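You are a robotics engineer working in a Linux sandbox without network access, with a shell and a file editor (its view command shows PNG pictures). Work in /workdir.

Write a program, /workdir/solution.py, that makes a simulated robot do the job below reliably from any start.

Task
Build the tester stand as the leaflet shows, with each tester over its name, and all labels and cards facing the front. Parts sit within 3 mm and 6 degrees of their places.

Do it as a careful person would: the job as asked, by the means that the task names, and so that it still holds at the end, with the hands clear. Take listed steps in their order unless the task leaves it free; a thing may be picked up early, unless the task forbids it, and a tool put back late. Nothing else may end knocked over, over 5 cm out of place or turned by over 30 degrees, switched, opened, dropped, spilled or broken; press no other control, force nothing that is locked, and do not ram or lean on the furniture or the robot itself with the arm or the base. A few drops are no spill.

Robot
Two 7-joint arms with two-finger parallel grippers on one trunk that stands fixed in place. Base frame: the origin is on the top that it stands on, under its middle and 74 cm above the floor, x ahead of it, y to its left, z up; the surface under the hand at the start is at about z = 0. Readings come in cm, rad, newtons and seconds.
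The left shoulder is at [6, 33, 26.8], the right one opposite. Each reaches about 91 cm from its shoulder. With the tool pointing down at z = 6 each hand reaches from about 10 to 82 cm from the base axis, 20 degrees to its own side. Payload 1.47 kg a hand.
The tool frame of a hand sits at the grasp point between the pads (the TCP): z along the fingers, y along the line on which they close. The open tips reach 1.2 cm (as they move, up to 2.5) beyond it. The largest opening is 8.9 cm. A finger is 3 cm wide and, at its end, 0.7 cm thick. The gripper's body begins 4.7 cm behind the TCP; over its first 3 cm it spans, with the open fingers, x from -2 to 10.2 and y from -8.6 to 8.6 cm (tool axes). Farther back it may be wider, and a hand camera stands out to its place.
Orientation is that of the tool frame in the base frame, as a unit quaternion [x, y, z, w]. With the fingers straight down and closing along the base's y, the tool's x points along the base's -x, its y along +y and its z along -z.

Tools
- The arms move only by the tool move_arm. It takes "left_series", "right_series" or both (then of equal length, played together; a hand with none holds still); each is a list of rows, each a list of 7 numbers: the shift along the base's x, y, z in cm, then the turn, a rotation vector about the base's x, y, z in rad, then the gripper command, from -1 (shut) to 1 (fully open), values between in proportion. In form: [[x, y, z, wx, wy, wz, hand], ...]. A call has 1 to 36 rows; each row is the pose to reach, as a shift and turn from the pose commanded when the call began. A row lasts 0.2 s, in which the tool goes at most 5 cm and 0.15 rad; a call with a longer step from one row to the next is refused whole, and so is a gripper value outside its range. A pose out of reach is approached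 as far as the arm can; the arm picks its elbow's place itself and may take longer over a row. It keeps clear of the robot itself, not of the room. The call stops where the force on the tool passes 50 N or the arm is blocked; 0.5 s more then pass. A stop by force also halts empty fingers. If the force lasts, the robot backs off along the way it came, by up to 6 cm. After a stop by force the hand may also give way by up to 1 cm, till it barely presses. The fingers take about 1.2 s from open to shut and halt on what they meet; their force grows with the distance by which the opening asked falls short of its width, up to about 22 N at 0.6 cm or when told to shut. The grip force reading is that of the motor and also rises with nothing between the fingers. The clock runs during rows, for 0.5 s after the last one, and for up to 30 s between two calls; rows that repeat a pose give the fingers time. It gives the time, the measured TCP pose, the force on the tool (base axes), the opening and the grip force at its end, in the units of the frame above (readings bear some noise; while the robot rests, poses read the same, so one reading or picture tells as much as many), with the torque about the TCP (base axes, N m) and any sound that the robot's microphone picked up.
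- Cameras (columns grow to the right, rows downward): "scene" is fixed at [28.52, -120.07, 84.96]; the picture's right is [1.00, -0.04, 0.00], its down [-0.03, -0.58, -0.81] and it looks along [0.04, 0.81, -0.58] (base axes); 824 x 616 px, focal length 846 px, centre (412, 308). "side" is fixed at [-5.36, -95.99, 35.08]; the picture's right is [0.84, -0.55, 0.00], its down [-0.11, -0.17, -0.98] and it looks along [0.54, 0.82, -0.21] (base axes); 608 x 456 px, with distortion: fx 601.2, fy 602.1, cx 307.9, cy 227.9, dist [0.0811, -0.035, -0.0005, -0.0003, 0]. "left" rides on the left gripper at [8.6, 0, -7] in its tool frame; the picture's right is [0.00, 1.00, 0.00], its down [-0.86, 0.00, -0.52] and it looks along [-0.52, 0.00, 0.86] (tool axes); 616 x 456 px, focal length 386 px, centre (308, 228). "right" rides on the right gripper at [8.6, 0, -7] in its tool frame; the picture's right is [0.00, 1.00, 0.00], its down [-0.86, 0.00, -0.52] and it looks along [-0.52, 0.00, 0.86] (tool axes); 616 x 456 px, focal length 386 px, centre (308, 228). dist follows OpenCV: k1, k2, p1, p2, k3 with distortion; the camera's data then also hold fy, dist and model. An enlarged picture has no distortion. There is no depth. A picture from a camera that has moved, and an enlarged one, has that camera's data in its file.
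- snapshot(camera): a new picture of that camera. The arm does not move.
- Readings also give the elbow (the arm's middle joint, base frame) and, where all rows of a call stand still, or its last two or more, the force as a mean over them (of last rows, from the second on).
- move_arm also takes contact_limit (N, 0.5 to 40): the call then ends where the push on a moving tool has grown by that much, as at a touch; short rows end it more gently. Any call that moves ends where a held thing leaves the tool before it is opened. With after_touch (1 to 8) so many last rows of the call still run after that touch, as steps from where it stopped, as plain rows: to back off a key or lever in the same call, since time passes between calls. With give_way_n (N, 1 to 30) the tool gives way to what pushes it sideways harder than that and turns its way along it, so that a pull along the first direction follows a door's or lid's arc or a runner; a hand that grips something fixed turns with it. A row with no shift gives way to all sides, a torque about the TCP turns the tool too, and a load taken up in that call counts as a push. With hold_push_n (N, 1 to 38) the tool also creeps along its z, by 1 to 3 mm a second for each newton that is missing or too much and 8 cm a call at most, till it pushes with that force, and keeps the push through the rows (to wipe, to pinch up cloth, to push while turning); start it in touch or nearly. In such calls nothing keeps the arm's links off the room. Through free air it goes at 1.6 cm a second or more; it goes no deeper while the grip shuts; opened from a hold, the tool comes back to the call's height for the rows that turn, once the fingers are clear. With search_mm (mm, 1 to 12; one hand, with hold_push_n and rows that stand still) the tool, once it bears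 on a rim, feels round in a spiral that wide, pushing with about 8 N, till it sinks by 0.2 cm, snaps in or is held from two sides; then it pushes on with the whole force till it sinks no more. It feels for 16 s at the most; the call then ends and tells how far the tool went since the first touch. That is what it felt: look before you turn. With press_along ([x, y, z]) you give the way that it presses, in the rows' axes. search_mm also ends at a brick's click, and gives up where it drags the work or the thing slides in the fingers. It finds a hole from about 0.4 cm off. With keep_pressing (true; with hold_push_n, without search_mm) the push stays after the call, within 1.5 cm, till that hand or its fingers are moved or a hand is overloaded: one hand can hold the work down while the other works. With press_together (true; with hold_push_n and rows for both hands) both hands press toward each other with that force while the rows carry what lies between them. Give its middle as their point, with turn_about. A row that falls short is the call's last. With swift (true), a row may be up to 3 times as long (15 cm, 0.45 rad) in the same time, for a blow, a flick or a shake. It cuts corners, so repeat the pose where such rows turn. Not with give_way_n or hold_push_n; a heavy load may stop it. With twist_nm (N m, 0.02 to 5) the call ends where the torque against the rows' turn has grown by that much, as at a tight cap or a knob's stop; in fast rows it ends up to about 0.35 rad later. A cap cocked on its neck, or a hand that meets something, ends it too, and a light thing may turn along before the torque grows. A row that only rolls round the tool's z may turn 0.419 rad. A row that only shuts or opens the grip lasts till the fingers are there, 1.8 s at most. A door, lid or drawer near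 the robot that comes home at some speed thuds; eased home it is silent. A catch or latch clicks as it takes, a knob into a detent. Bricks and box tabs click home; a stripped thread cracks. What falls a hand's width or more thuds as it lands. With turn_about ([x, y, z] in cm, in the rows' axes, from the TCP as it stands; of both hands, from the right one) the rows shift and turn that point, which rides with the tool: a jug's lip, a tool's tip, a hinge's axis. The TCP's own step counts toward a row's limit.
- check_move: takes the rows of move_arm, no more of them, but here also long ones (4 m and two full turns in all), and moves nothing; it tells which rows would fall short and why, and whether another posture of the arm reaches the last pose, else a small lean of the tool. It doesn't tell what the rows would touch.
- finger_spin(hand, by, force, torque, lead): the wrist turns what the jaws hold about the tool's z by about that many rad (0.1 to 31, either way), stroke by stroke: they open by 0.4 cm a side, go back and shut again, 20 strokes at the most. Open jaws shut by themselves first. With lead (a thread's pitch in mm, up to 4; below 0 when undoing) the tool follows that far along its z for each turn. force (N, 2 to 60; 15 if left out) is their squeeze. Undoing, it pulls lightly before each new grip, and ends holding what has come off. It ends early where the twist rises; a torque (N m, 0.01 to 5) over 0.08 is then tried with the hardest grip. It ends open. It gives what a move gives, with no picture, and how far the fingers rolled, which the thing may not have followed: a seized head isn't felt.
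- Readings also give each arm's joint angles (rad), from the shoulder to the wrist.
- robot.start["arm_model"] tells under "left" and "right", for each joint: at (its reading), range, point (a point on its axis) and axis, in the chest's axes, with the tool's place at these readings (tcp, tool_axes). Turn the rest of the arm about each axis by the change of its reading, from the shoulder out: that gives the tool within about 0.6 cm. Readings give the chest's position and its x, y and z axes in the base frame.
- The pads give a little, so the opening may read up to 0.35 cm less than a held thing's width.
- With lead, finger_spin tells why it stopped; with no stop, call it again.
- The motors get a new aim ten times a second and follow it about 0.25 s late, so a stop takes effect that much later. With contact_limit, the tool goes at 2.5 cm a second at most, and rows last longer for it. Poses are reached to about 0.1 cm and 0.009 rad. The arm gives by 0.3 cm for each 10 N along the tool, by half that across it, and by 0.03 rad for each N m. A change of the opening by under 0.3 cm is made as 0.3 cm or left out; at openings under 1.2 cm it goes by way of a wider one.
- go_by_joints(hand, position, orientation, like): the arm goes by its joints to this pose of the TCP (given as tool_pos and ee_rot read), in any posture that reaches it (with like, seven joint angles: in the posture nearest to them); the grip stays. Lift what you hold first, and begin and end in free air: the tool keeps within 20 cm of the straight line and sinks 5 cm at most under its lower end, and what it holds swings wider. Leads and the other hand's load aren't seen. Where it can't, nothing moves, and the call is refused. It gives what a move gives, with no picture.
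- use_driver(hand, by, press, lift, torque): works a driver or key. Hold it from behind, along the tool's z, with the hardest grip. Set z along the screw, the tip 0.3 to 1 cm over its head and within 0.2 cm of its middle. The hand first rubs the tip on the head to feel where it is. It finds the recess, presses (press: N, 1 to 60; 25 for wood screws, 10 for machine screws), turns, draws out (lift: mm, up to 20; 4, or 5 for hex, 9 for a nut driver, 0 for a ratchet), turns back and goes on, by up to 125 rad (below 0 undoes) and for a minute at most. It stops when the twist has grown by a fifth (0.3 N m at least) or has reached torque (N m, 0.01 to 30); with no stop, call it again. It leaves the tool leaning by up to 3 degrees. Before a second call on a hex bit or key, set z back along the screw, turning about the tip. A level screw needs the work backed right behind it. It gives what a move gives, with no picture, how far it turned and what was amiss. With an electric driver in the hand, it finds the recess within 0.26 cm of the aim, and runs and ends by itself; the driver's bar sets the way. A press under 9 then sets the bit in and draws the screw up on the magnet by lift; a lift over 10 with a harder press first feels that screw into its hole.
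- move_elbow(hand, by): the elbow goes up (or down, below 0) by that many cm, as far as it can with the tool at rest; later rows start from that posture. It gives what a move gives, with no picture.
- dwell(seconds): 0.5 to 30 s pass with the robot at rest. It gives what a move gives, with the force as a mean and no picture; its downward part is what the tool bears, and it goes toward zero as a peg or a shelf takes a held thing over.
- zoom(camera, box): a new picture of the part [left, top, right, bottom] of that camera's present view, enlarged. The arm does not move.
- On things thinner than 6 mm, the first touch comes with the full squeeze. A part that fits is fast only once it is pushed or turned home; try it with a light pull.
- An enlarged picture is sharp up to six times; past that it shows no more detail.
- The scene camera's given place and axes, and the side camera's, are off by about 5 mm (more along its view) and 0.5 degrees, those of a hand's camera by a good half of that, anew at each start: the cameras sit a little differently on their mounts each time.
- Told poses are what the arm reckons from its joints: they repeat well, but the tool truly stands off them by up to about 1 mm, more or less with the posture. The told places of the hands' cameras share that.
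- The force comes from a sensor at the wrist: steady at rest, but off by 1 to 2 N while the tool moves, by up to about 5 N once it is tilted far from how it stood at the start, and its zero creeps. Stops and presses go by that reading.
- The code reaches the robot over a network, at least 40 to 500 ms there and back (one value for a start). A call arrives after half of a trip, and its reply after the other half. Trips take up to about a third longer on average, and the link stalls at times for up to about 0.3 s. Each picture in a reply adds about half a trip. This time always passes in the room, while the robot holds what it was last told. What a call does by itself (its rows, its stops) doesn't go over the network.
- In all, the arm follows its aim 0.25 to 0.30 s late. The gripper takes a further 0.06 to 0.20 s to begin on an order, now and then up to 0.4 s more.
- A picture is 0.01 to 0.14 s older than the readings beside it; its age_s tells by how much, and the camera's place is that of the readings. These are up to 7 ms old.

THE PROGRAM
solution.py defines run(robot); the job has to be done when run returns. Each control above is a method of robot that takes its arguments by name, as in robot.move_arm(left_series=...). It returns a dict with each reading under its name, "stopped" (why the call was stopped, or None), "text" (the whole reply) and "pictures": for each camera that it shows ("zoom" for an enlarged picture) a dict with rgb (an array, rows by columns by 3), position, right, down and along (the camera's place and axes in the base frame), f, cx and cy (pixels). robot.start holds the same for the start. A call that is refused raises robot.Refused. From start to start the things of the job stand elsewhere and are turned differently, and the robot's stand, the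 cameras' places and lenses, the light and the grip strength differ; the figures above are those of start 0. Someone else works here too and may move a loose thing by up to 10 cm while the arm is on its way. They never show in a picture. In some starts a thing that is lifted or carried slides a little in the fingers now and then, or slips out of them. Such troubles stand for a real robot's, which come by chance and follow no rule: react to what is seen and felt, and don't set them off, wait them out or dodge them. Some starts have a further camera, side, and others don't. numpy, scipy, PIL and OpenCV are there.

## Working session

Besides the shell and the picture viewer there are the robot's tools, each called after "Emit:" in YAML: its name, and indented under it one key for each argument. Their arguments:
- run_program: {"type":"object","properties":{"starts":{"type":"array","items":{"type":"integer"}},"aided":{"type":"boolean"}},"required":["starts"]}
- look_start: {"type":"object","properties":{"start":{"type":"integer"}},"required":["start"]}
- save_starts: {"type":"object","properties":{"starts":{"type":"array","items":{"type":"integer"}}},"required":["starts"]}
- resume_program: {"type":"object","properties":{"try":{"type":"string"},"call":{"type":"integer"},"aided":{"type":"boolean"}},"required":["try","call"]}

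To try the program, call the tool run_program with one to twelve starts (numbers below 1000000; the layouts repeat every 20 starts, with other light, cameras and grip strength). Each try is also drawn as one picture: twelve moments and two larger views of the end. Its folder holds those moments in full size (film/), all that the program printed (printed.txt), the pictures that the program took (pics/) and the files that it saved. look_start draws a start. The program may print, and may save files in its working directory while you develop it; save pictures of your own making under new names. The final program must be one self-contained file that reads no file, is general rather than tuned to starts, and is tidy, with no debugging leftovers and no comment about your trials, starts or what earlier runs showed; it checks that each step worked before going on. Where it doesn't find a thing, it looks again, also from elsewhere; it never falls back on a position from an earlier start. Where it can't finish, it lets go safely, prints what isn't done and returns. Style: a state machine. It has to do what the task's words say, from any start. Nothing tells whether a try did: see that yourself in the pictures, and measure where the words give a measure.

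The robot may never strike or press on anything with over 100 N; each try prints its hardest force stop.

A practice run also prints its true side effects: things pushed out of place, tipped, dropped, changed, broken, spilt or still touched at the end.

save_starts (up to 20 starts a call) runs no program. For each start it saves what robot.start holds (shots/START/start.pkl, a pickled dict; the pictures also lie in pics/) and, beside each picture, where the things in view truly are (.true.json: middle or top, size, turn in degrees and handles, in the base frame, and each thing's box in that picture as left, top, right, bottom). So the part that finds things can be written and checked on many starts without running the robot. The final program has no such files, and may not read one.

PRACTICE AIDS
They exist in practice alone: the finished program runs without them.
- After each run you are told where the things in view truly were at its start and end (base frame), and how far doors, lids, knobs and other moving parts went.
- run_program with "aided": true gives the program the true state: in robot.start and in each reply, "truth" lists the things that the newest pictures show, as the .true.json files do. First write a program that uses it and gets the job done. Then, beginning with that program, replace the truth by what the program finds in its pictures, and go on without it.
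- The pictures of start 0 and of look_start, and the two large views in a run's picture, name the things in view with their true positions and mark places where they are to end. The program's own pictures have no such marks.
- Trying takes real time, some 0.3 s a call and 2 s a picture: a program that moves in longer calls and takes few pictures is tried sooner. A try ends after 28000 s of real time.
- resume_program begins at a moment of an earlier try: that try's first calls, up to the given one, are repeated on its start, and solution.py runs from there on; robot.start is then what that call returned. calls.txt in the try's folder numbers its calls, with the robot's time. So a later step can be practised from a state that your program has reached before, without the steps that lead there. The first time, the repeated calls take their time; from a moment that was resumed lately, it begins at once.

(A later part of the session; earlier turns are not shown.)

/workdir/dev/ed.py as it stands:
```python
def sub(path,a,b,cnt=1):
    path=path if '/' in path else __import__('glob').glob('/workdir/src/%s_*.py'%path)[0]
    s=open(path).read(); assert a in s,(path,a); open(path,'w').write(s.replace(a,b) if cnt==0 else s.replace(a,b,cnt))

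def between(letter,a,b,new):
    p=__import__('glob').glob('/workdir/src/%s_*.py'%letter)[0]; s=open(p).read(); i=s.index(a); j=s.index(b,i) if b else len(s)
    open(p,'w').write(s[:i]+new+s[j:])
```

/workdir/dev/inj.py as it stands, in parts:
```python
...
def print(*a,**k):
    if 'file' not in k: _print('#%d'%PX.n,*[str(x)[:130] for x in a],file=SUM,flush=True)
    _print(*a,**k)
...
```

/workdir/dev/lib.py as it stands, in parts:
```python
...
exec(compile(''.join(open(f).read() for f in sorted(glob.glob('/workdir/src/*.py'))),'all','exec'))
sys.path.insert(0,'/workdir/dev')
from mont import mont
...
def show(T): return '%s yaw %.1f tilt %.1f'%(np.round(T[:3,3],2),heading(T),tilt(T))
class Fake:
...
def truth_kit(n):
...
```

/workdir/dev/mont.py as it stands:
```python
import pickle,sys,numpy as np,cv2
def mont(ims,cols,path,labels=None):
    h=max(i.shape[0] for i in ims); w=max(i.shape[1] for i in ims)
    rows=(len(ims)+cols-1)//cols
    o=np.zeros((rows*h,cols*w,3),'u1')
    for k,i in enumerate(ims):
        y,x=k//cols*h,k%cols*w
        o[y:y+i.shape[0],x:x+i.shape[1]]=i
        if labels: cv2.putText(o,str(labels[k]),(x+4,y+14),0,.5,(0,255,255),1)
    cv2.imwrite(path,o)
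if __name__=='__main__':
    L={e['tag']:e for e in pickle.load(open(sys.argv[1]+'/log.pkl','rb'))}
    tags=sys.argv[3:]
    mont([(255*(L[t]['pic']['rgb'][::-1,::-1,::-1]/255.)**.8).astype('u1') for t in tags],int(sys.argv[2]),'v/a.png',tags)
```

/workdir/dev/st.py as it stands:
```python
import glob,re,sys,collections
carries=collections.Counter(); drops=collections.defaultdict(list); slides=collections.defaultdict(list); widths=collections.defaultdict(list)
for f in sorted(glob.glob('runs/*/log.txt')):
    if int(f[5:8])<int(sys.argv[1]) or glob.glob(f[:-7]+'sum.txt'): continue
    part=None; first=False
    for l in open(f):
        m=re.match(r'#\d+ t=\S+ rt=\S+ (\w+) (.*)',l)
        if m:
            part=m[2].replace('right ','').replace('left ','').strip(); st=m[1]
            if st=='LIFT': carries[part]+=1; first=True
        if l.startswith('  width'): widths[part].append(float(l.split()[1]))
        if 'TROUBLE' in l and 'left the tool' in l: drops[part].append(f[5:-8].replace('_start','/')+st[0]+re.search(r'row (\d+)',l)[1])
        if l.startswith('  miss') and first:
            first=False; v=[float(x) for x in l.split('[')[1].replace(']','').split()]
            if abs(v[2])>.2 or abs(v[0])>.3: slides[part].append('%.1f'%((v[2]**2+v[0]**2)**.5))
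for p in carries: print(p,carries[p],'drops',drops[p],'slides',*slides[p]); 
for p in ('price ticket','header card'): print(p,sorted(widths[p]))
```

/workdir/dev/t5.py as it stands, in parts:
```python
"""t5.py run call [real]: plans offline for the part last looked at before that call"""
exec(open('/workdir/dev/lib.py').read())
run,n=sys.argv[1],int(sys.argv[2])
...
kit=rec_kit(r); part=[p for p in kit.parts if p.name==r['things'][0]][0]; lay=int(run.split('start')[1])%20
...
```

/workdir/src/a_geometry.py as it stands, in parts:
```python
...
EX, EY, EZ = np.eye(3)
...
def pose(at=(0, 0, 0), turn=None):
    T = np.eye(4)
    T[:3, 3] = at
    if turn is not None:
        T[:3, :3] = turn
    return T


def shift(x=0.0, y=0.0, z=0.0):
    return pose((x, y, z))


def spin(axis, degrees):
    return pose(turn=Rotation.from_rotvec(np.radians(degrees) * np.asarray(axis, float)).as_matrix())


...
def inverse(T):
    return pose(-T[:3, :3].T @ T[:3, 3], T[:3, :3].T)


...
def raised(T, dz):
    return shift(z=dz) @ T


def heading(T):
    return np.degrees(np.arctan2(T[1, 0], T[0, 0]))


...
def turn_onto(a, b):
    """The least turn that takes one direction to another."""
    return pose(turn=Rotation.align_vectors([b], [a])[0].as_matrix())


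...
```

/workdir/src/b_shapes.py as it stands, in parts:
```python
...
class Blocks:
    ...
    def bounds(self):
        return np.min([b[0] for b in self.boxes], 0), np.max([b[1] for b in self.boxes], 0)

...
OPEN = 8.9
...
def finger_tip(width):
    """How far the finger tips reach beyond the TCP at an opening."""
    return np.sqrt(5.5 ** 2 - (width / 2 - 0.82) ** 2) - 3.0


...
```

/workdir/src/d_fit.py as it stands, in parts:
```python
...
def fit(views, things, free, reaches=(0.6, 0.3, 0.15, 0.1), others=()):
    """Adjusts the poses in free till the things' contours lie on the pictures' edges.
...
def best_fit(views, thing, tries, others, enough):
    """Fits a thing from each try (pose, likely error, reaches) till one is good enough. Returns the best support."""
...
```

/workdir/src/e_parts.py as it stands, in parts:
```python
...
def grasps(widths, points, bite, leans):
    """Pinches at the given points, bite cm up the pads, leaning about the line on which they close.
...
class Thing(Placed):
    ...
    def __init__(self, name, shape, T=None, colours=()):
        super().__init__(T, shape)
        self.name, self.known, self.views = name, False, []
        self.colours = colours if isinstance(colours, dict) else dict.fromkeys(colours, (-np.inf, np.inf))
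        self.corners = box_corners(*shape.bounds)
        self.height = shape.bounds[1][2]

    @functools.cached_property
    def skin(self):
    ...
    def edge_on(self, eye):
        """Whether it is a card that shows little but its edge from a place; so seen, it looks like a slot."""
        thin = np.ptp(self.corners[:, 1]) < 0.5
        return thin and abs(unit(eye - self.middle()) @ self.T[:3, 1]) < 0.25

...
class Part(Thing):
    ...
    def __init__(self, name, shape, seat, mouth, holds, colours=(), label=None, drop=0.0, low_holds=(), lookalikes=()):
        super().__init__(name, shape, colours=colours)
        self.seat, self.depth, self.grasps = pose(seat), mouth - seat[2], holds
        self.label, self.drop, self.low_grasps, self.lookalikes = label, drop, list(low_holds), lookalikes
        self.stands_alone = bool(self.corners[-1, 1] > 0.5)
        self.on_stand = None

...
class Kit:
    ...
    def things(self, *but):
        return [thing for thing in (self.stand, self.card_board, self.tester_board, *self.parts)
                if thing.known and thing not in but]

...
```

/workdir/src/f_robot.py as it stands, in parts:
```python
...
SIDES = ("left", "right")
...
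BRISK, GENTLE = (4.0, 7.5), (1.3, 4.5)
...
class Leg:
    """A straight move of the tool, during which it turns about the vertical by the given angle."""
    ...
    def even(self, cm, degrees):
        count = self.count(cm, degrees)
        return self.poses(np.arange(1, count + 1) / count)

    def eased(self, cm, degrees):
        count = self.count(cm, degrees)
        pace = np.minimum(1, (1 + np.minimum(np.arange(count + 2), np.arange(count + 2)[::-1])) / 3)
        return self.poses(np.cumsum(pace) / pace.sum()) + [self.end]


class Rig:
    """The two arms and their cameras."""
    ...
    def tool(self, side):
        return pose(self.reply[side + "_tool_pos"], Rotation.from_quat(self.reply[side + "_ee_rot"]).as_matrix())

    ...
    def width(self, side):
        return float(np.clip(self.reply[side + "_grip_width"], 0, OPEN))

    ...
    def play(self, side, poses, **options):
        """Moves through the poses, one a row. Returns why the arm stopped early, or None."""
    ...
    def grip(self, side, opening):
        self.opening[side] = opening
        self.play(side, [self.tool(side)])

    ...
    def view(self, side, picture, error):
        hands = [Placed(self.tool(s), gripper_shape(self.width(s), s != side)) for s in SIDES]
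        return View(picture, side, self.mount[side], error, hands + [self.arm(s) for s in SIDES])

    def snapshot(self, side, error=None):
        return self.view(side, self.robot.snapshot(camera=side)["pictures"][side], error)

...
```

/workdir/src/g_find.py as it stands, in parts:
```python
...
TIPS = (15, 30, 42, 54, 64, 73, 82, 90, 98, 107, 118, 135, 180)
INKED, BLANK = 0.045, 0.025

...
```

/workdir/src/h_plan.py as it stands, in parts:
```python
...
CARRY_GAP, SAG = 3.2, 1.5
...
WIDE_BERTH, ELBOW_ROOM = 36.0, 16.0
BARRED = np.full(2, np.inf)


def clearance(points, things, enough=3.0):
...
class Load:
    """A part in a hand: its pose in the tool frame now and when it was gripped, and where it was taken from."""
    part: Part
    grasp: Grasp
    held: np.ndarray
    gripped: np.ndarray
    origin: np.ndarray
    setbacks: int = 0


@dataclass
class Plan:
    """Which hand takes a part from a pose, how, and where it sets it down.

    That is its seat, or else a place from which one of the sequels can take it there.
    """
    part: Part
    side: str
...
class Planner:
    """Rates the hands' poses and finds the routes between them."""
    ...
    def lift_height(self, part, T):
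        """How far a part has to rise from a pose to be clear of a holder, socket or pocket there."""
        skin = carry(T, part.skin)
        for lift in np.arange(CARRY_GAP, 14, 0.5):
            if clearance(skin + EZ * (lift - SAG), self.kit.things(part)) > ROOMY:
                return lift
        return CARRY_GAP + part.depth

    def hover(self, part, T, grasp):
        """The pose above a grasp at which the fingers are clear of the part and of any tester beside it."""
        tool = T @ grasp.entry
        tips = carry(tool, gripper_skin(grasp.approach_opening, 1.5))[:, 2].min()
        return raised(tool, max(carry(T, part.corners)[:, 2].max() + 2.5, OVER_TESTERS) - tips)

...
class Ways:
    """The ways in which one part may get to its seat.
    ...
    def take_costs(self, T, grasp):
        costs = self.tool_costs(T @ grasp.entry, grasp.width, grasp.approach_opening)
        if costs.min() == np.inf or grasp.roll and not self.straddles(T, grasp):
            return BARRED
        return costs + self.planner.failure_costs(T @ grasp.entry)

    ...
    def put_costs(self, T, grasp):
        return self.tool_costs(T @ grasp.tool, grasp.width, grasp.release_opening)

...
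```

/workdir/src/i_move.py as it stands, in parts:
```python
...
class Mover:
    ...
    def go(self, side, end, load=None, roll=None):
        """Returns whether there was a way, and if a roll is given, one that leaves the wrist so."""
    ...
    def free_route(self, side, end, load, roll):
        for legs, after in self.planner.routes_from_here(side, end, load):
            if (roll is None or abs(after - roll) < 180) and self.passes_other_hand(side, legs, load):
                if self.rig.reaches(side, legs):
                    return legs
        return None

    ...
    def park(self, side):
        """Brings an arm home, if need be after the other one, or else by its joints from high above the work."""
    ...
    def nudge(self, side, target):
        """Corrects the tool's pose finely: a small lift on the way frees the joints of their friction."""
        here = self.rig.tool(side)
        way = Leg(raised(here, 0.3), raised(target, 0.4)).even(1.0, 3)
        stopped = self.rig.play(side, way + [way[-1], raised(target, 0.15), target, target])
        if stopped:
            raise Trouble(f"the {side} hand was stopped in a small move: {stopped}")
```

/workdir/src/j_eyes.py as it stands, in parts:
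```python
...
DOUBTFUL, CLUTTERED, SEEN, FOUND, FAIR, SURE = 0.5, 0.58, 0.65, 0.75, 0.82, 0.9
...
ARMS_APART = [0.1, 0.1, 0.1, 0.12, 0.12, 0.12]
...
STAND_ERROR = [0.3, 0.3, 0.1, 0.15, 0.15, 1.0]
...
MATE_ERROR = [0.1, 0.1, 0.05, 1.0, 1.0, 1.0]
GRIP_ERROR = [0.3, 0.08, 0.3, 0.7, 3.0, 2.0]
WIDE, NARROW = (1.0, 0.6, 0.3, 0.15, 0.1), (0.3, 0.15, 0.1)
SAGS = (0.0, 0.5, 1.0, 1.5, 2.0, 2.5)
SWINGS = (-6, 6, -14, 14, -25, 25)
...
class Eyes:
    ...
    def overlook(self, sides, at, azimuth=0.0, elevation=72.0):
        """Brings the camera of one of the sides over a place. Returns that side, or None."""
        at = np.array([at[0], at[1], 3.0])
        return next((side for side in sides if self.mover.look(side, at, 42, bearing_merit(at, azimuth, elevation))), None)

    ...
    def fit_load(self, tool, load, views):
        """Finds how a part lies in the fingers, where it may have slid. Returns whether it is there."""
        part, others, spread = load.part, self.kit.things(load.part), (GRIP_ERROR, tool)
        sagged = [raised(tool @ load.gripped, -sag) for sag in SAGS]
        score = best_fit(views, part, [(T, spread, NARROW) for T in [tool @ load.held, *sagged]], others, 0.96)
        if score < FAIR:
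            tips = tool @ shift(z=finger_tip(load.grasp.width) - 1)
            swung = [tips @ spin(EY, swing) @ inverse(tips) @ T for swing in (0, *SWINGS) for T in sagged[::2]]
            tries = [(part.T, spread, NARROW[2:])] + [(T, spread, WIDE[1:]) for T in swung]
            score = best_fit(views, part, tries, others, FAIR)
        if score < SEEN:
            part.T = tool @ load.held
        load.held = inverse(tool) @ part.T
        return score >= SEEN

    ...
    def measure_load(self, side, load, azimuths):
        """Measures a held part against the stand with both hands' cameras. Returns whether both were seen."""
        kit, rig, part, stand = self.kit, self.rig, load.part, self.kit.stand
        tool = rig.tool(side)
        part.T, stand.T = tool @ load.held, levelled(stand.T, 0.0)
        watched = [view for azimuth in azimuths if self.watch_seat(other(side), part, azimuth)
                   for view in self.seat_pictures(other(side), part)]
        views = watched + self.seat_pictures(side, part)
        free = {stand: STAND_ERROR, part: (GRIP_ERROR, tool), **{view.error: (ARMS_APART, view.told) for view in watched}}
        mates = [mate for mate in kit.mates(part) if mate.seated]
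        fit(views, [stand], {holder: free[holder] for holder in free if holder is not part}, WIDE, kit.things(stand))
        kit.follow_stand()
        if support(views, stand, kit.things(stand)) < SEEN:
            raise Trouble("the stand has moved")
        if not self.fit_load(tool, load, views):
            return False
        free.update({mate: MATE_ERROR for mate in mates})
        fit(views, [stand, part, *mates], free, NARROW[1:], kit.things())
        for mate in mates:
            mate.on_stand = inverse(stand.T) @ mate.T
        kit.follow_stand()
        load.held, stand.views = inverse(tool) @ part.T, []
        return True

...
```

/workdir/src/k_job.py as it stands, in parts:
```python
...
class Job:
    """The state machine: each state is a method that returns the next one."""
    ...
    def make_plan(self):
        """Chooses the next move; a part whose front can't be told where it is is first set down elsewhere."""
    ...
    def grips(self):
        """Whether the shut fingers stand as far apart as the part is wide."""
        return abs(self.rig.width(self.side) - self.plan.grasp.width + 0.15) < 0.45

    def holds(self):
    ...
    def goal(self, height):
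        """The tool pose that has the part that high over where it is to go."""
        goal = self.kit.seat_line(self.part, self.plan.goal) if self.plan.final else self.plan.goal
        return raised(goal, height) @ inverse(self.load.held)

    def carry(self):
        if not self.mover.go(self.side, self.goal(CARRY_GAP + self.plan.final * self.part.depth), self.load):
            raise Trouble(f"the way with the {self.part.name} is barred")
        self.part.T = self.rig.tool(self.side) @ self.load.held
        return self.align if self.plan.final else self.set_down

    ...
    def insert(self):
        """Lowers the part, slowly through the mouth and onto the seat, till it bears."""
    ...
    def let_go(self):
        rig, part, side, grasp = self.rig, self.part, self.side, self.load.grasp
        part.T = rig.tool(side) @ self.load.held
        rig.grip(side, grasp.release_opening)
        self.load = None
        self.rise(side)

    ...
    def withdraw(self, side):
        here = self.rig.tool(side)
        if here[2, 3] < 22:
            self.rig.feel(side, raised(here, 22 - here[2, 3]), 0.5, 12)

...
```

View /workdir/start0/pics/000_scene.png

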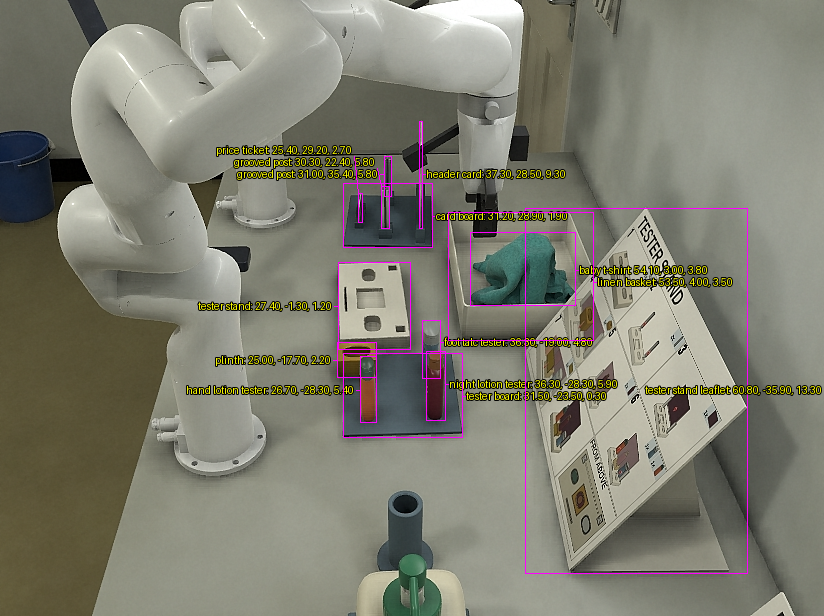

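```bash
cd /workdir && cp -r src old/src_036 && cat > /tmp/e1.py <<'EOF'
import sys; sys.path.insert(0,'/workdir/dev')
from ed import *
sub('k','''        return abs(self.rig.width(self.side) - self.plan.grasp.width + 0.15) < 0.45
''','''        wanted = self.plan.grasp.width
        return max(wanted / 2, wanted - 0.6) < self.rig.width(self.side) < wanted + 0.3
''')
sub('h','''    origin: np.ndarray
    setbacks: int = 0
''','''    origin: np.ndarray
    setbacks: int = 0

    def pinched(self, tool, T):
        """The pose near a given one that the pads allow the part, with its likely error; a card lies flat between them."""
        if not self.part.is_card:
            return T, (GRIP_ERROR, tool)
        held = inverse(tool) @ T
        held = turn_onto(held[:3, 1], EY * np.sign(held[1, 1])) @ held
        return tool @ shift(y=-held[1, 3]) @ held, (CARD_GRIP_ERROR, tool)
''')
sub('h','''BARRED = np.full(2, np.inf)
''','''BARRED = np.full(2, np.inf)
GRIP_ERROR, CARD_GRIP_ERROR = [0.3, 0.08, 0.3, 0.7, 3.0, 2.0], [0.3, 0.03, 0.3, 0.25, 3.0, 0.3]
''')
sub('j','''GRIP_ERROR = [0.3, 0.08, 0.3, 0.7, 3.0, 2.0]
''','')
sub('e','''        self.height = shape.bounds[1][2]

''','''        self.height, self.is_card = shape.bounds[1][2], bool(shape.bounds[1][1] < 0.25)

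''')
sub('e','''        thin = np.ptp(self.corners[:, 1]) < 0.5
        return thin and abs(''','''        return self.is_card and abs(''')
sub('e','''        self.stands_alone = bool(self.corners[-1, 1] > 0.5)
''','''        self.stands_alone = not self.is_card
''')
between('j','''        part, others, spread = load.part''','''        if score < SEEN:
            part.T = tool @ load.held''','''        part, others = load.part, self.kit.things(load.part)
        sagged = [raised(tool @ load.gripped, -sag) for sag in SAGS]
        score = best_fit(views, part, [(*load.pinched(tool, T), NARROW) for T in [tool @ load.held, *sagged]], others, 0.96)
        if score < FAIR:
            tips = tool @ shift(z=finger_tip(load.grasp.width) - 1)
            swung = [tips @ spin(EY, swing) @ inverse(tips) @ T for swing in (0, *SWINGS) for T in sagged[::2]]
            tries = [(*load.pinched(tool, part.T), NARROW[2:])] + [(*load.pinched(tool, T), WIDE[1:]) for T in swung]
            score = best_fit(views, part, tries, others, FAIR)
''')
sub('j','''        free = {stand: STAND_ERROR, part: (GRIP_ERROR, tool), **{view.error: (ARMS_APART, view.told) for view in watched}}
        mates = [mate for mate in kit.mates(part) if mate.seated]
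        fit(views, [stand], {holder: free[holder] for holder in free if holder is not part}, WIDE, kit.things(stand))
''','''        free = {stand: STAND_ERROR, **{view.error: (ARMS_APART, view.told) for view in watched}}
        mates = [mate for mate in kit.mates(part) if mate.seated]
        fit(views, [stand], free, WIDE, kit.things(stand))
''')
sub('j','''        free.update({mate: MATE_ERROR for mate in mates})
''','''        part.T, free[part] = load.pinched(tool, part.T)
        free.update({mate: MATE_ERROR for mate in mates})
''')
sub('g','INKED, BLANK = 0.045, 0.025','INKED, BLANK = 0.035, 0.02')
EOF
python3 /tmp/e1.py && cat dev/t5.py && cat > dev/t11.py <<'EOF'
exec(open('/workdir/dev/lib.py').read())
for n in (0,3,7):
    rig=Rig(Fake(n)); kit=truth_kit(n); pl=Planner(rig,kit)
    for p in kit.parts[:-1]: p.T=kit.stand.T@p.seat; p.known=True
    t=kit.ticket; t.T=kit.card_board.T@kit.holders[t]
    w=Ways(pl,t,2)
    print('start',n,'stand',show(kit.stand.T),'ticket',show(t.T))
    for h in (3.3,3.0,2.8,2.6,2.4):
        res=[]
        for x in (2.0,2.4,2.8,3.1,-2.0,-2.4,-2.8,-3.1):
            for g in grasps({90:(0.2,0),270:(0.2,0)},[(x,h,0)],0.6,np.sign(x)*np.array([7,10,12,15,18,22,26,30])):
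                put=w.put_costs(raised(kit.stand.T@t.seat,t.drop),g)
                if put.min()<np.inf:
                    take=w.take_costs(t.T,g)
                    res.append(((put+take).min(),x,round(g.tool[0,3],1),round(np.degrees(np.arcsin(-g.tool[2,0]))),put.round(1).tolist(),take.round(1).tolist()))
        res.sort(key=lambda r:r[0]); print(' h',h,len(res)); [print('    ',r[1:]) for r in res[:4]]
EOF
python3 dev/t11.py
```

```text
"""t5.py run call [real]: plans offline for the part last looked at before that call"""
exec(open('/workdir/dev/lib.py').read())
run,n=sys.argv[1],int(sys.argv[2])
R=[r for r in pickle.load(open('/workdir/runs/'+run+'/rec.pkl','rb')) if r['n']<=n]; r=R[-1]
kit=rec_kit(r); part=[p for p in kit.parts if p.name==r['things'][0]][0]; lay=int(run.split('start')[1])%20
for p in kit.parts:
    if apart(p.T,kit.seat_line(p,p.T))[0]<.3: p.on_stand=inverse(kit.stand.T)@p.T
true_scenery(kit,lay)
rig=Rig(Fake(lay)); pl=Planner(rig,kit); print(part.name,show(part.T))
t0=time.time(); last=None; k=0
for i,p in enumerate(pl.plans(part,0)):
    key=p.part,type(p.grasp),p.final,p.final or tilt(p.goal)>20,p.grasp.play,p.grasp.roll
    k=k+1 if key==last else 0; last=key
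    if k<1: print(i,'%.0fs'%(time.time()-t0),desc(p))
print('end %.0fs'%(time.time()-t0))
start 0 stand [27.4 -1.3  0. ] yaw -88.0 tilt 0.0 ticket [25.41 29.2   0.8 ] yaw -93.0 tilt 0.0
 h 3.3 27
     (3.1, np.float64(3.4), 10, [1.0, 1.0], [1.1, 0.4])
     (-2.8, np.float64(3.3), -15, [1.6, 1.3], [0.9, 0.0])
     (3.1, np.float64(3.3), 7, [1.0, 1.0], [1.2, 0.4])
     (-3.1, np.float64(3.5), -12, [1.7, 1.4], [1.0, 0.0])
 h 3.0 5
     (3.1, np.float64(3.3), 7, [1.7, 1.7], [1.3, 0.5])
     (3.1, np.float64(3.4), 10, [1.7, 1.7], [1.4, 0.7])
     (3.1, np.float64(3.5), 12, [1.7, 1.7], [1.4, 0.8])
     (2.8, np.float64(3.1), 10, [1.7, 1.7], [1.6, 0.8])
 h 2.8 0
 h 2.6 0
 h 2.4 0
start 3 stand [25.7  0.7  0. ] yaw -93.0 tilt 0.0 ticket [20.03 29.11  0.8 ] yaw -96.0 tilt 0.0
 h 3.3 27
     (-2.8, np.float64(3.3), -15, [1.6, 1.3], [1.8, 0.0])
     (-3.1, np.float64(3.5), -12, [1.7, 1.4], [1.9, 0.1])
     (-2.4, np.float64(3.0), -18, [1.6, 1.4], [1.9, 0.2])
     (3.1, np.float64(3.4), 10, [1.0, 1.1], [2.0, 0.5])
 h 3.0 5
     (3.1, np.float64(3.5), 12, [1.7, 1.8], [2.3, 0.8])
     (3.1, np.float64(3.4), 10, [1.7, 1.9], [2.3, 0.8])
     (3.1, np.float64(3.3), 7, [1.7, 1.9], [2.3, 0.8])
     (2.8, np.float64(3.1), 10, [1.7, 1.9], [2.5, 1.0])
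 h 2.8 0
 h 2.6 0
 h 2.4 0
start 7 stand [26.1  2.7  0. ] yaw -79.0 tilt 0.0 ticket [20.7 26.5  0.8] yaw -90.0 tilt 0.0
 h 3.3 27
     (-2.8, np.float64(3.3), -15, [1.7, 1.3], [1.2, 0.0])
     (3.1, np.float64(3.4), 10, [1.0, 1.0], [1.5, 0.4])
     (3.1, np.float64(3.3), 7, [1.0, 1.0], [1.6, 0.4])
     (-3.1, np.float64(3.5), -12, [1.8, 1.4], [1.3, 0.0])
 h 3.0 5
     (3.1, np.float64(3.3), 7, [1.7, 1.7], [1.8, 0.5])
     (3.1, np.float64(3.4), 10, [1.7, 1.7], [1.7, 0.7])
     (3.1, np.float64(3.5), 12, [1.7, 1.7], [1.8, 0.8])
     (2.8, np.float64(3.1), 10, [1.7, 1.7], [2.0, 0.9])
 h 2.8 0
 h 2.6 0
 h 2.4 0
```

```bash
cd /workdir && python3 dev/st.py 11 | cut -c1-400
```

```text
post 80 drops ['014/2C6', '018/6C6', '024/6C10'] slides 0.3 0.3 0.3 0.3 0.3 0.2 0.3 0.2
header card 57 drops ['025/33C4'] slides 0.5 2.4 0.2
plinth 33 drops ['017/6C6', '023/33C12'] slides 0.6
night lotion 34 drops [] slides 0.5
foot talc 30 drops [] slides
hand lotion 52 drops ['023/33C13', '029/17C14'] slides
price ticket 37 drops ['025/6L7', '036/129L6', '036/131C17'] slides 0.4 0.4 0.2 0.4 0.3 0.3
price ticket [0.18, 0.18, 0.19, 0.19, 0.19, 0.19, 0.19, 0.19, 0.19, 0.19, 0.19, 0.2, 0.2, 0.2, 0.2, 0.2, 0.2, 0.2, 0.2, 0.2, 0.2, 0.2, 0.2, 0.2, 0.2, 0.2, 0.2, 0.2, 0.21, 0.21, 0.21, 0.21, 0.21, 0.21, 0.21, 0.21, 0.21]
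header card [0.26, 0.27, 0.27, 0.27, 0.27, 0.27, 0.27, 0.27, 0.27, 0.27, 0.27, 0.27, 0.27, 0.27, 0.27, 0.27, 0.27, 0.27, 0.27, 0.27, 0.27, 0.28, 0.28, 0.28, 0.28, 0.28, 0.28, 0.28, 0.28, 0.28, 0.28, 0.29, 0.29, 0.29, 0.29, 0.29, 0.29, 0.29, 0.29, 0.29, 0.29, 0.29, 0.3, 0.3, 0.3, 0.32, 0.32, 0.32, 0.32, 0.32, 0.32, 0.32, 0.32, 0.32, 0.33, 0.33, 0.33]
```

```bash
cd /workdir && ls shots | head -30 | tr '\n' ' ' && python3 - <<'EOF'
import cv2,glob,numpy as np
ims=[]
for n in range(1,13):
    f=glob.glob(f'/workdir/shots/{n}/pics/*scene.png')[0]
    im=cv2.resize(cv2.imread(f),(494,370),interpolation=cv2.INTER_AREA); cv2.putText(im,str(n),(5,20),0,.7,(0,0,255),2); ims.append(im)
cv2.imwrite('/workdir/v/a.png',np.vstack([np.hstack(ims[i:i+4]) for i in (0,4,8)]))
EOF
```

```text
0 1 10 11 12 13 14 15 16 17 18 19 2 3 4 5 6 7 8 9 
```

View /workdir/v/a.png

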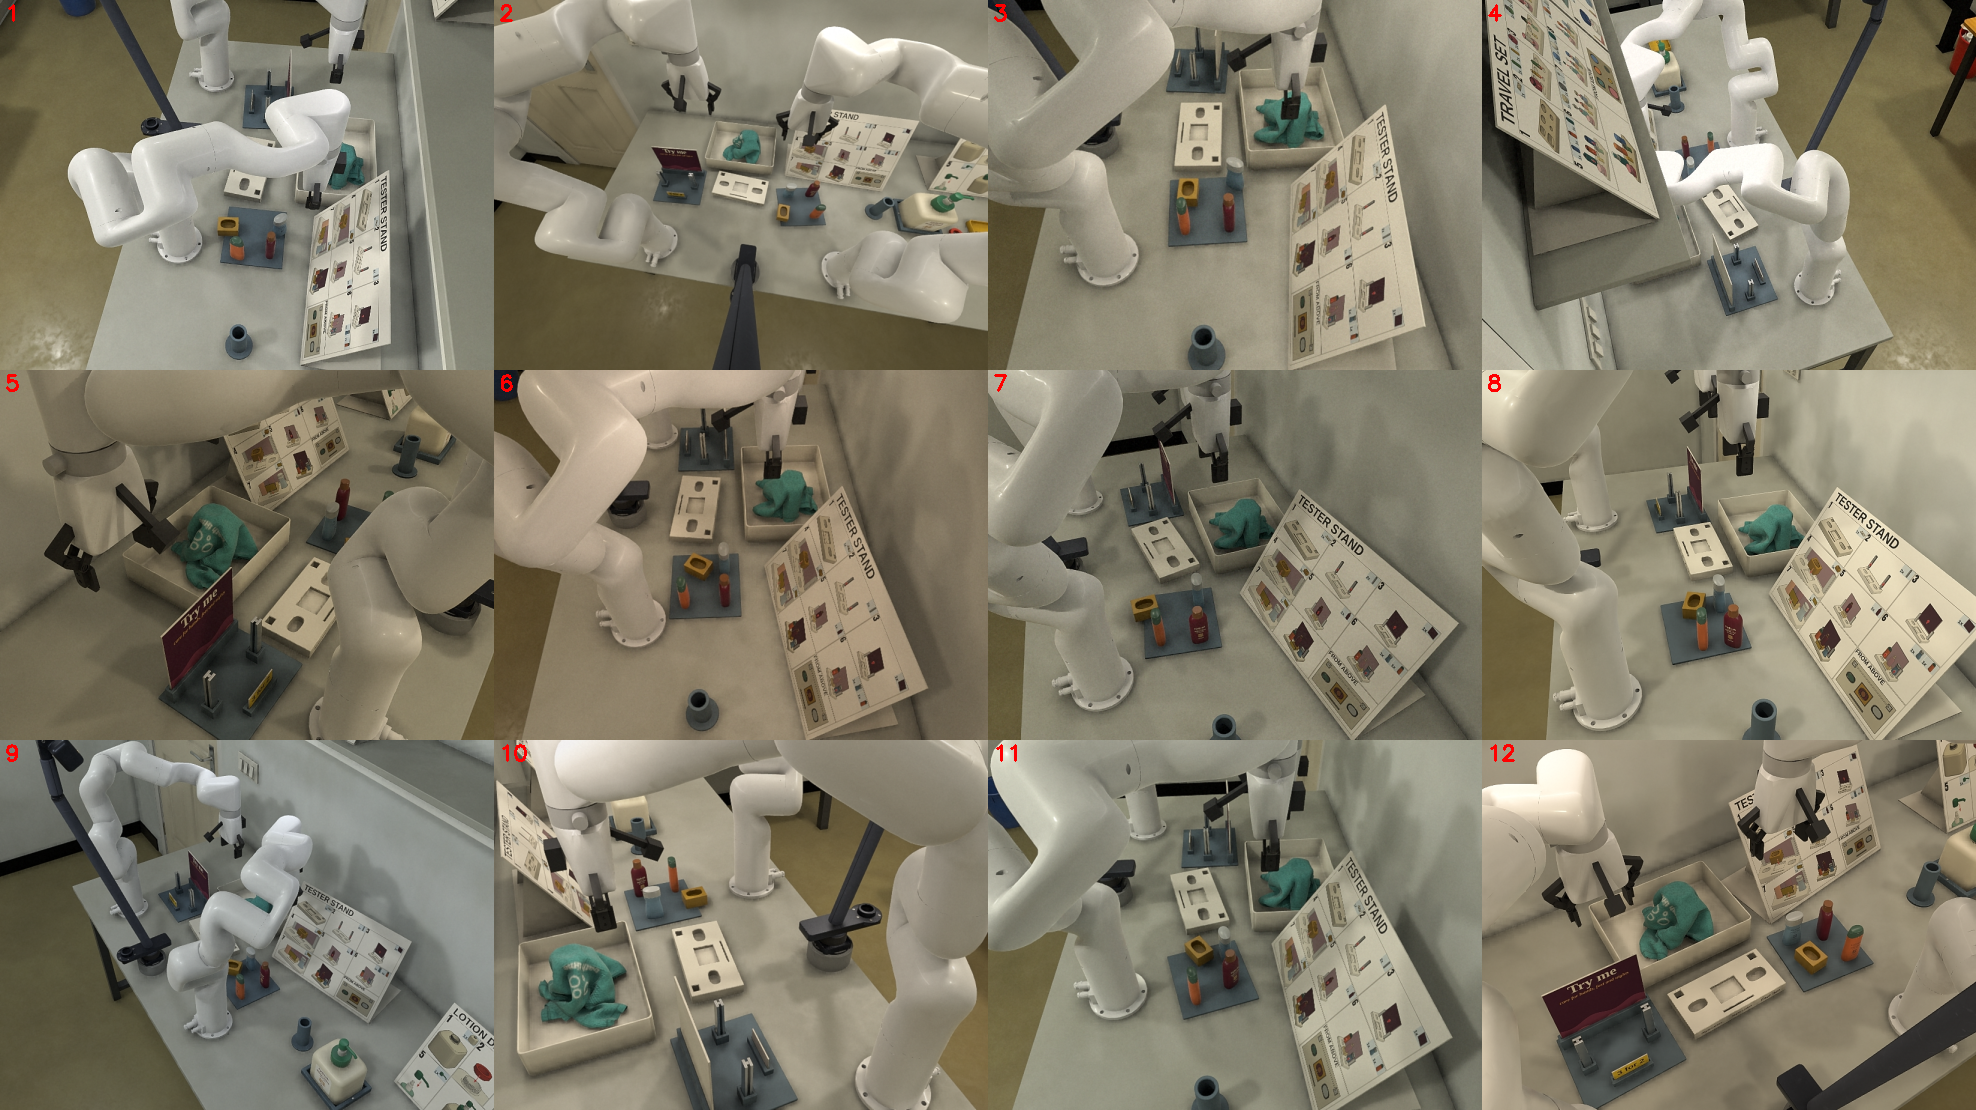

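```bash
cd /workdir && grep -n "left the tool" runs/036_start131/log.txt | head -3; awk '/left the tool/{f=1} f' runs/036_start131/log.txt | grep -v "move_arm\|short" | cut -c1-170 | head -50
```

```text
301:      #672 move_arm left [13.55, 10.49, 10.53] F [0.4, -0.3, -0.1] w 0.0 stopped in row 17 (left hand): the held thing left the tool; the commanded  
302:  TROUBLE the left hand was stopped on its way: stopped in row 17 (left hand): the held thing left the tool; the commanded pose is now the measured one
  TROUBLE the left hand was stopped on its way: stopped in row 17 (left hand): the held thing left the tool; the commanded pose is now the measured one
#672 t=954 rt=586 RECOVER price ticket
    #673 check_load price ticket left -> True [13.53 15.43  5.79] y-88.2 t25.2  sup [0.7]
    #677 track stand right -> True [23.27 -3.65  0.01] y-76.8 t0.2  sup [0.88]
#677 t=965 rt=591 CARRY price ticket
#681 t=976 rt=596 ALIGN price ticket
    #693 measure_load price ticket left -> False [19.04 -4.68  5.7 ] y-77.1 t0.4  sup [0.25, 0.41, 0.25, 0.4, 0.64, 0.64]
    #693 measure_load stand left -> False [23.37 -3.64  0.07] y-76.7 t0.1  sup [0.8, 0.95, 0.78, 0.97, 0.81, 0.82]
  TROUBLE the price ticket is not in the hand
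#693 t=986 rt=608 RECOVER price ticket
    #694 check_load price ticket left -> True [19.06 -4.58  5.73] y-77.0 t0.7  sup [0.68]
    #698 track stand right -> True [23.31 -3.67  0.01] y-76.8 t0.2  sup [0.9]
#698 t=999 rt=615 CARRY price ticket
#703 t=1008 rt=619 ALIGN price ticket
    #715 measure_load price ticket left -> False [19.   -4.6   5.68] y-77.0 t0.1  sup [0.26, 0.31, 0.27, 0.35, 0.58, 0.54]
    #715 measure_load stand left -> False [23.36 -3.68  0.07] y-76.7 t0.1  sup [0.78, 0.93, 0.78, 0.96, 0.82, 0.82]
  TROUBLE the price ticket is not in the hand
#715 t=1018 rt=631 RECOVER price ticket
    #716 check_load price ticket left -> True [19.09 -4.73  5.6 ] y-77.2 t1.4  sup [0.69]
    #720 track stand right -> True [23.32 -3.66  0.01] y-76.8 t0.2  sup [0.91]
#720 t=1032 rt=637 CARRY price ticket
#725 t=1041 rt=641 ALIGN price ticket
    #737 measure_load price ticket left -> False [18.99 -4.7   5.58] y-76.8 t0.3  sup [0.2, 0.18, 0.22, 0.21, 0.22, 0.21]
    #737 measure_load stand left -> False [23.36 -3.65  0.05] y-76.7 t0.1  sup [0.77, 0.94, 0.76, 0.94, 0.85, 0.85]
  TROUBLE the price ticket is not in the hand
#737 t=1051 rt=653 RECOVER price ticket
    #738 check_load price ticket left -> True [18.81 -4.08  5.06] y-76.9 t1.4  sup [0.72]
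#748 t=1090 rt=670 CHOOSE price ticket
#748 t=1090 rt=670 LOCATE price ticket
    #753 track price ticket left -> True [20.39 21.54  0.7 ] y-90.3 t0.3  sup [0.96]
    #757 track price ticket left -> False [20.39 21.54  0.7 ] y-90.3 t0.3  sup [0.08]
    #767 track price ticket right -> False [20.39 21.54  0.7 ] y-90.3 t0.3  sup [0.09]
  TROUBLE the price ticket is not seen from its face
#767 t=1119 rt=687 RECOVER price ticket
#767 t=1119 rt=687 CHOOSE price ticket
#767 t=1119 rt=687 LOCATE price ticket
    #781 STRAYED plinth  [0.83, 0.0, 0.97]
    #782 search plinth -> True [23.14 -3.7   1.65] y103.3 t0.1  sup 0.34 cpu 1
    #791 search price ticket -> True [18.88 -5.6   2.65] y-77.4 t6.9  sup 0.26 cpu 1
    #799 track price ticket right -> True [19.64 -5.41  2.4 ] y-76.8 t0.0  sup [0.76]
    #799 ink price ticket 0.005
#799 t=1177 rt=716 MAKE_PLAN price ticket
    #814 search basket -> True [37.03 -0.79 -0.01] y-90.3 t0.5  sup 0.93 cpu 2
    #825 search leaflet -> True [ 42.73 -41.19   0.18] y-86.4 t0.7  sup 1.00 cpu 2
  TROUBLE no hand can take the price ticket
#825 t=1235 rt=742 RECOVER price ticket
#825 t=1235 rt=742 CHOOSE price ticket
#825 t=1235 rt=742 LOCATE price ticket
    #828 track price ticket right -> True [20.24 -5.17  2.4 ] y103.1 t0.0  sup [0.67]
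    #831 track price ticket right -> False [20.24 -5.17  2.4 ] y103.1 t0.0  sup [0.38]
```

```bash
cd /workdir && cat dev/aid.py dev/build.py; python3 - <<'EOF'
import json,glob
for f in sorted(glob.glob('/workdir/shots/3/pics/*.true.json')):
    j=json.load(open(f)); print(f,[t['name'] for t in j['things']])
for t in j['things']:
    if 'card' in t['name'] or 'ticket' in t['name']: print(t)
EOF
grep -h -m2 "ttilt" runs/03[0-4]*/log.txt | head -3; cat runs/036_start131/printed.txt | tail -5
```

```text
def guesses(view,thing,kit):
    c=PX.truth.get(NAMES.get(thing.name,thing.name),[])
    if thing in kit.posts:
        c=[t for t in c if all(np.linalg.norm(p.middle()-t['centre'])>1.5 for p in kit.posts if p is not thing and p.known)]
        c=sorted(c,key=lambda t:t['centre'][1])
    for t in c:
        for yaw in ([t['yaw']] if t.get('yaw') is not None else range(0,180,15)):
            yield pose(np.array(t['centre'])+[.15,-.15,0])@spin(EZ,yaw+2)@shift(z=-thing.height/2)
def shows_print(view,part,others):
    record('label',[part],[view])
    t=true_of(part); a=np.radians(t['yaw'])
    return bool((view.camera[:2,3]-t['centre'][:2])@[np.sin(a),-np.cos(a)]>0)
"""build.py [tail.py ...]: concatenates src/ (and dev tails) into solution.py"""
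import glob,sys,os
os.chdir('/workdir')
s=''.join(open(f).read() for f in sorted(glob.glob('src/*.py')))
for t in sys.argv[1:]:
    s+='\n\n'+(open('dev/'+t).read() if t.endswith('.py') else t)+'\n'
open('solution.py','w').write(s)
compile(s,'solution.py','exec')
print(len(s.splitlines()),'lines')
/workdir/shots/3/pics/000_left.true.json ['tester stand', 'plinth', 'night lotion tester', 'hand lotion tester', 'foot talc tester', 'grooved post', 'grooved post', 'header card', 'price ticket', 'tester stand leaflet', 'baby t-shirt', 'tester board', 'linen basket', 'card board']
/workdir/shots/3/pics/000_right.true.json ['tester stand', 'plinth', 'night lotion tester', 'hand lotion tester', 'foot talc tester', 'grooved post', 'grooved post', 'header card', 'price ticket', 'tester stand leaflet', 'baby t-shirt', 'tester board', 'linen basket', 'card board']
/workdir/shots/3/pics/000_scene.true.json ['tester stand', 'plinth', 'night lotion tester', 'hand lotion tester', 'foot talc tester', 'grooved post', 'grooved post', 'header card', 'price ticket', 'tester stand leaflet', 'baby t-shirt', 'tester board', 'linen basket', 'card board']
/workdir/shots/3/pics/000_side.true.json ['tester stand', 'plinth', 'night lotion tester', 'hand lotion tester', 'foot talc tester', 'grooved post', 'grooved post', 'header card', 'price ticket', 'tester stand leaflet', 'baby t-shirt', 'tester board', 'linen basket', 'card board']
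{'name': 'header card', 'centre': [32.0, 27.8, 9.3], 'size': [17.6, 0.3, 17.0], 'yaw': -96.0, 'tilt': 0, 'foot_top_z': [0.8, 17.8], 'box': [84, 191, 203, 223]}
{'name': 'price ticket', 'centre': [20.1, 29.1, 2.7], 'size': [7.0, 0.2, 3.8], 'yaw': -96.0, 'tilt': 0, 'foot_top_z': [0.8, 4.6], 'box': [131, 280, 173, 285]}
{'name': 'card board', 'centre': [25.8, 28.5, 1.9], 'size': [20.0, 17.0, 3.8], 'yaw': -96.0, 'tilt': 0, 'foot_top_z': [0.0, 3.8], 'box': [101, 217, 213, 301]}
    #132 search right post -> True [23.64 -4.78  3.1 ] y51.1 t90.9 err [ 0.03  0.07 -0.08] dyaw -179.9 ttilt 90 sup 0.73 cpu 22
    #135 track right post right -> True [23.63 -4.89  3.1 ] y51.3 t90.6 err [ 0.03 -0.01 -0.05] dyaw -179.7 ttilt 90 sup [0.82]
    #282 measure_load left post right -> True [28.27  3.36  5.72] y-97.3 t2.2 err [0.08 0.01 0.02] dyaw 0.7 ttilt 2 sup [0.94, 1.0, 0.88, 0.98, 0.89, 0.99]
Trouble: the price ticket is not seen from its face.
The price ticket is not where it was.
Trouble: no hand can take the price ticket.
Trouble: the price ticket is not seen from its face.
Not done: price ticket.
```

```bash
cd /workdir && cat > dev/land.py <<'EOF'
# landing statistics: truth instead of eyes, cards are let fall on their way
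import random
RNG=random.Random()
NAMES={'stand':'tester stand','night lotion':'night lotion tester','foot talc':'foot talc tester','hand lotion':'hand lotion tester'}
def run(robot):
    job=Job(robot); kit,rig,mover=job.kit,job.rig,job.mover
    T=robot.start['truth']
    posts=sorted((t for t in T if t['name']=='grooved post'),key=lambda t:t['centre'][1])
    for th in (kit.stand,kit.card_board,kit.tester_board,*kit.parts):
        t=posts[kit.posts.index(th)] if th in kit.posts else [t for t in T if t['name']==NAMES.get(th.name,th.name)][0]
        th.T=pose((*t['centre'][:2],t['foot_top_z'][0]))@spin(EZ,t.get('yaw') or 0); th.known=True
    job.front_known=True
    def pick(part):
        job.part=part; job.make_plan(); s=job.side; g=job.plan.grasp
        rig.grip(s,g.approach_opening); mover.go(s,job.hover(),roll=job.plan.roll)
        rig.play(s,Leg(rig.tool(s),part.T@g.entry).eased(1.3,5)); mover.nudge(s,part.T@g.entry); rig.grip(s,0.0)
        held=inverse(rig.tool(s))@part.T; job.load=Load(part,g,held,held,part.T); mover.working=s
        lift=raised(rig.tool(s),job.planner.lift_height(part,part.T))
        return s,Leg(rig.tool(s),lift).even(.5,3)
    for p in kit.posts:
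        s,up=pick(p); rig.play(s,up); job.carry(); mover.nudge(s,job.goal(p.depth+.5)); mover.nudge(s,job.goal(p.depth+.5)); job.insert(); job.let_go(); mover.working=None
        p.T=kit.stand.T@p.seat; p.on_stand=p.seat
    for part in (kit.ticket,kit.header):
        keep={p:p.T for p in kit.parts}
        if part is kit.ticket:
            for p in kit.parts[2:-1]: p.T=kit.stand.T@p.seat
        s,up=pick(part); rig.play(s,up)
        legs=mover.free_route(s,job.goal(CARRY_GAP+part.depth),job.load,None)
        poses=[T for leg in legs for T in leg.eased(*GENTLE)]; n=RNG.randrange(1,min(len(poses),18))
        rows=rig.rows(s,rig.tool(s),poses[:n+3])
        for row in rows[n:]: row[6]=2*1.3/OPEN-1
        rig.reply=robot.move_arm(**{s+'_series':rows}); job.load=None; mover.working=None
        print(part.name,'row',n,'of',len(poses),'tool',rig.tool(s)[:3,3].round(1))
        job.withdraw(s)
        for p in kit.parts: p.T=keep[p]
    for s in SIDES: mover.park(s)
    job.eyes.overlook(['left'],np.array([24,17,0])); r=robot.snapshot(camera='left')
    print('board',kit.card_board.T[:2,3],round(heading(kit.card_board.T)))
    for t in r['truth']:
        if t['name'] in('price ticket','header card','grooved post'): print(t['name'],t['centre'],'yaw',t.get('yaw'),'tilt',t.get('tilt'),t['foot_top_z'])
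EOF
python3 dev/build.py land.py
```

```text
2567 lines
```

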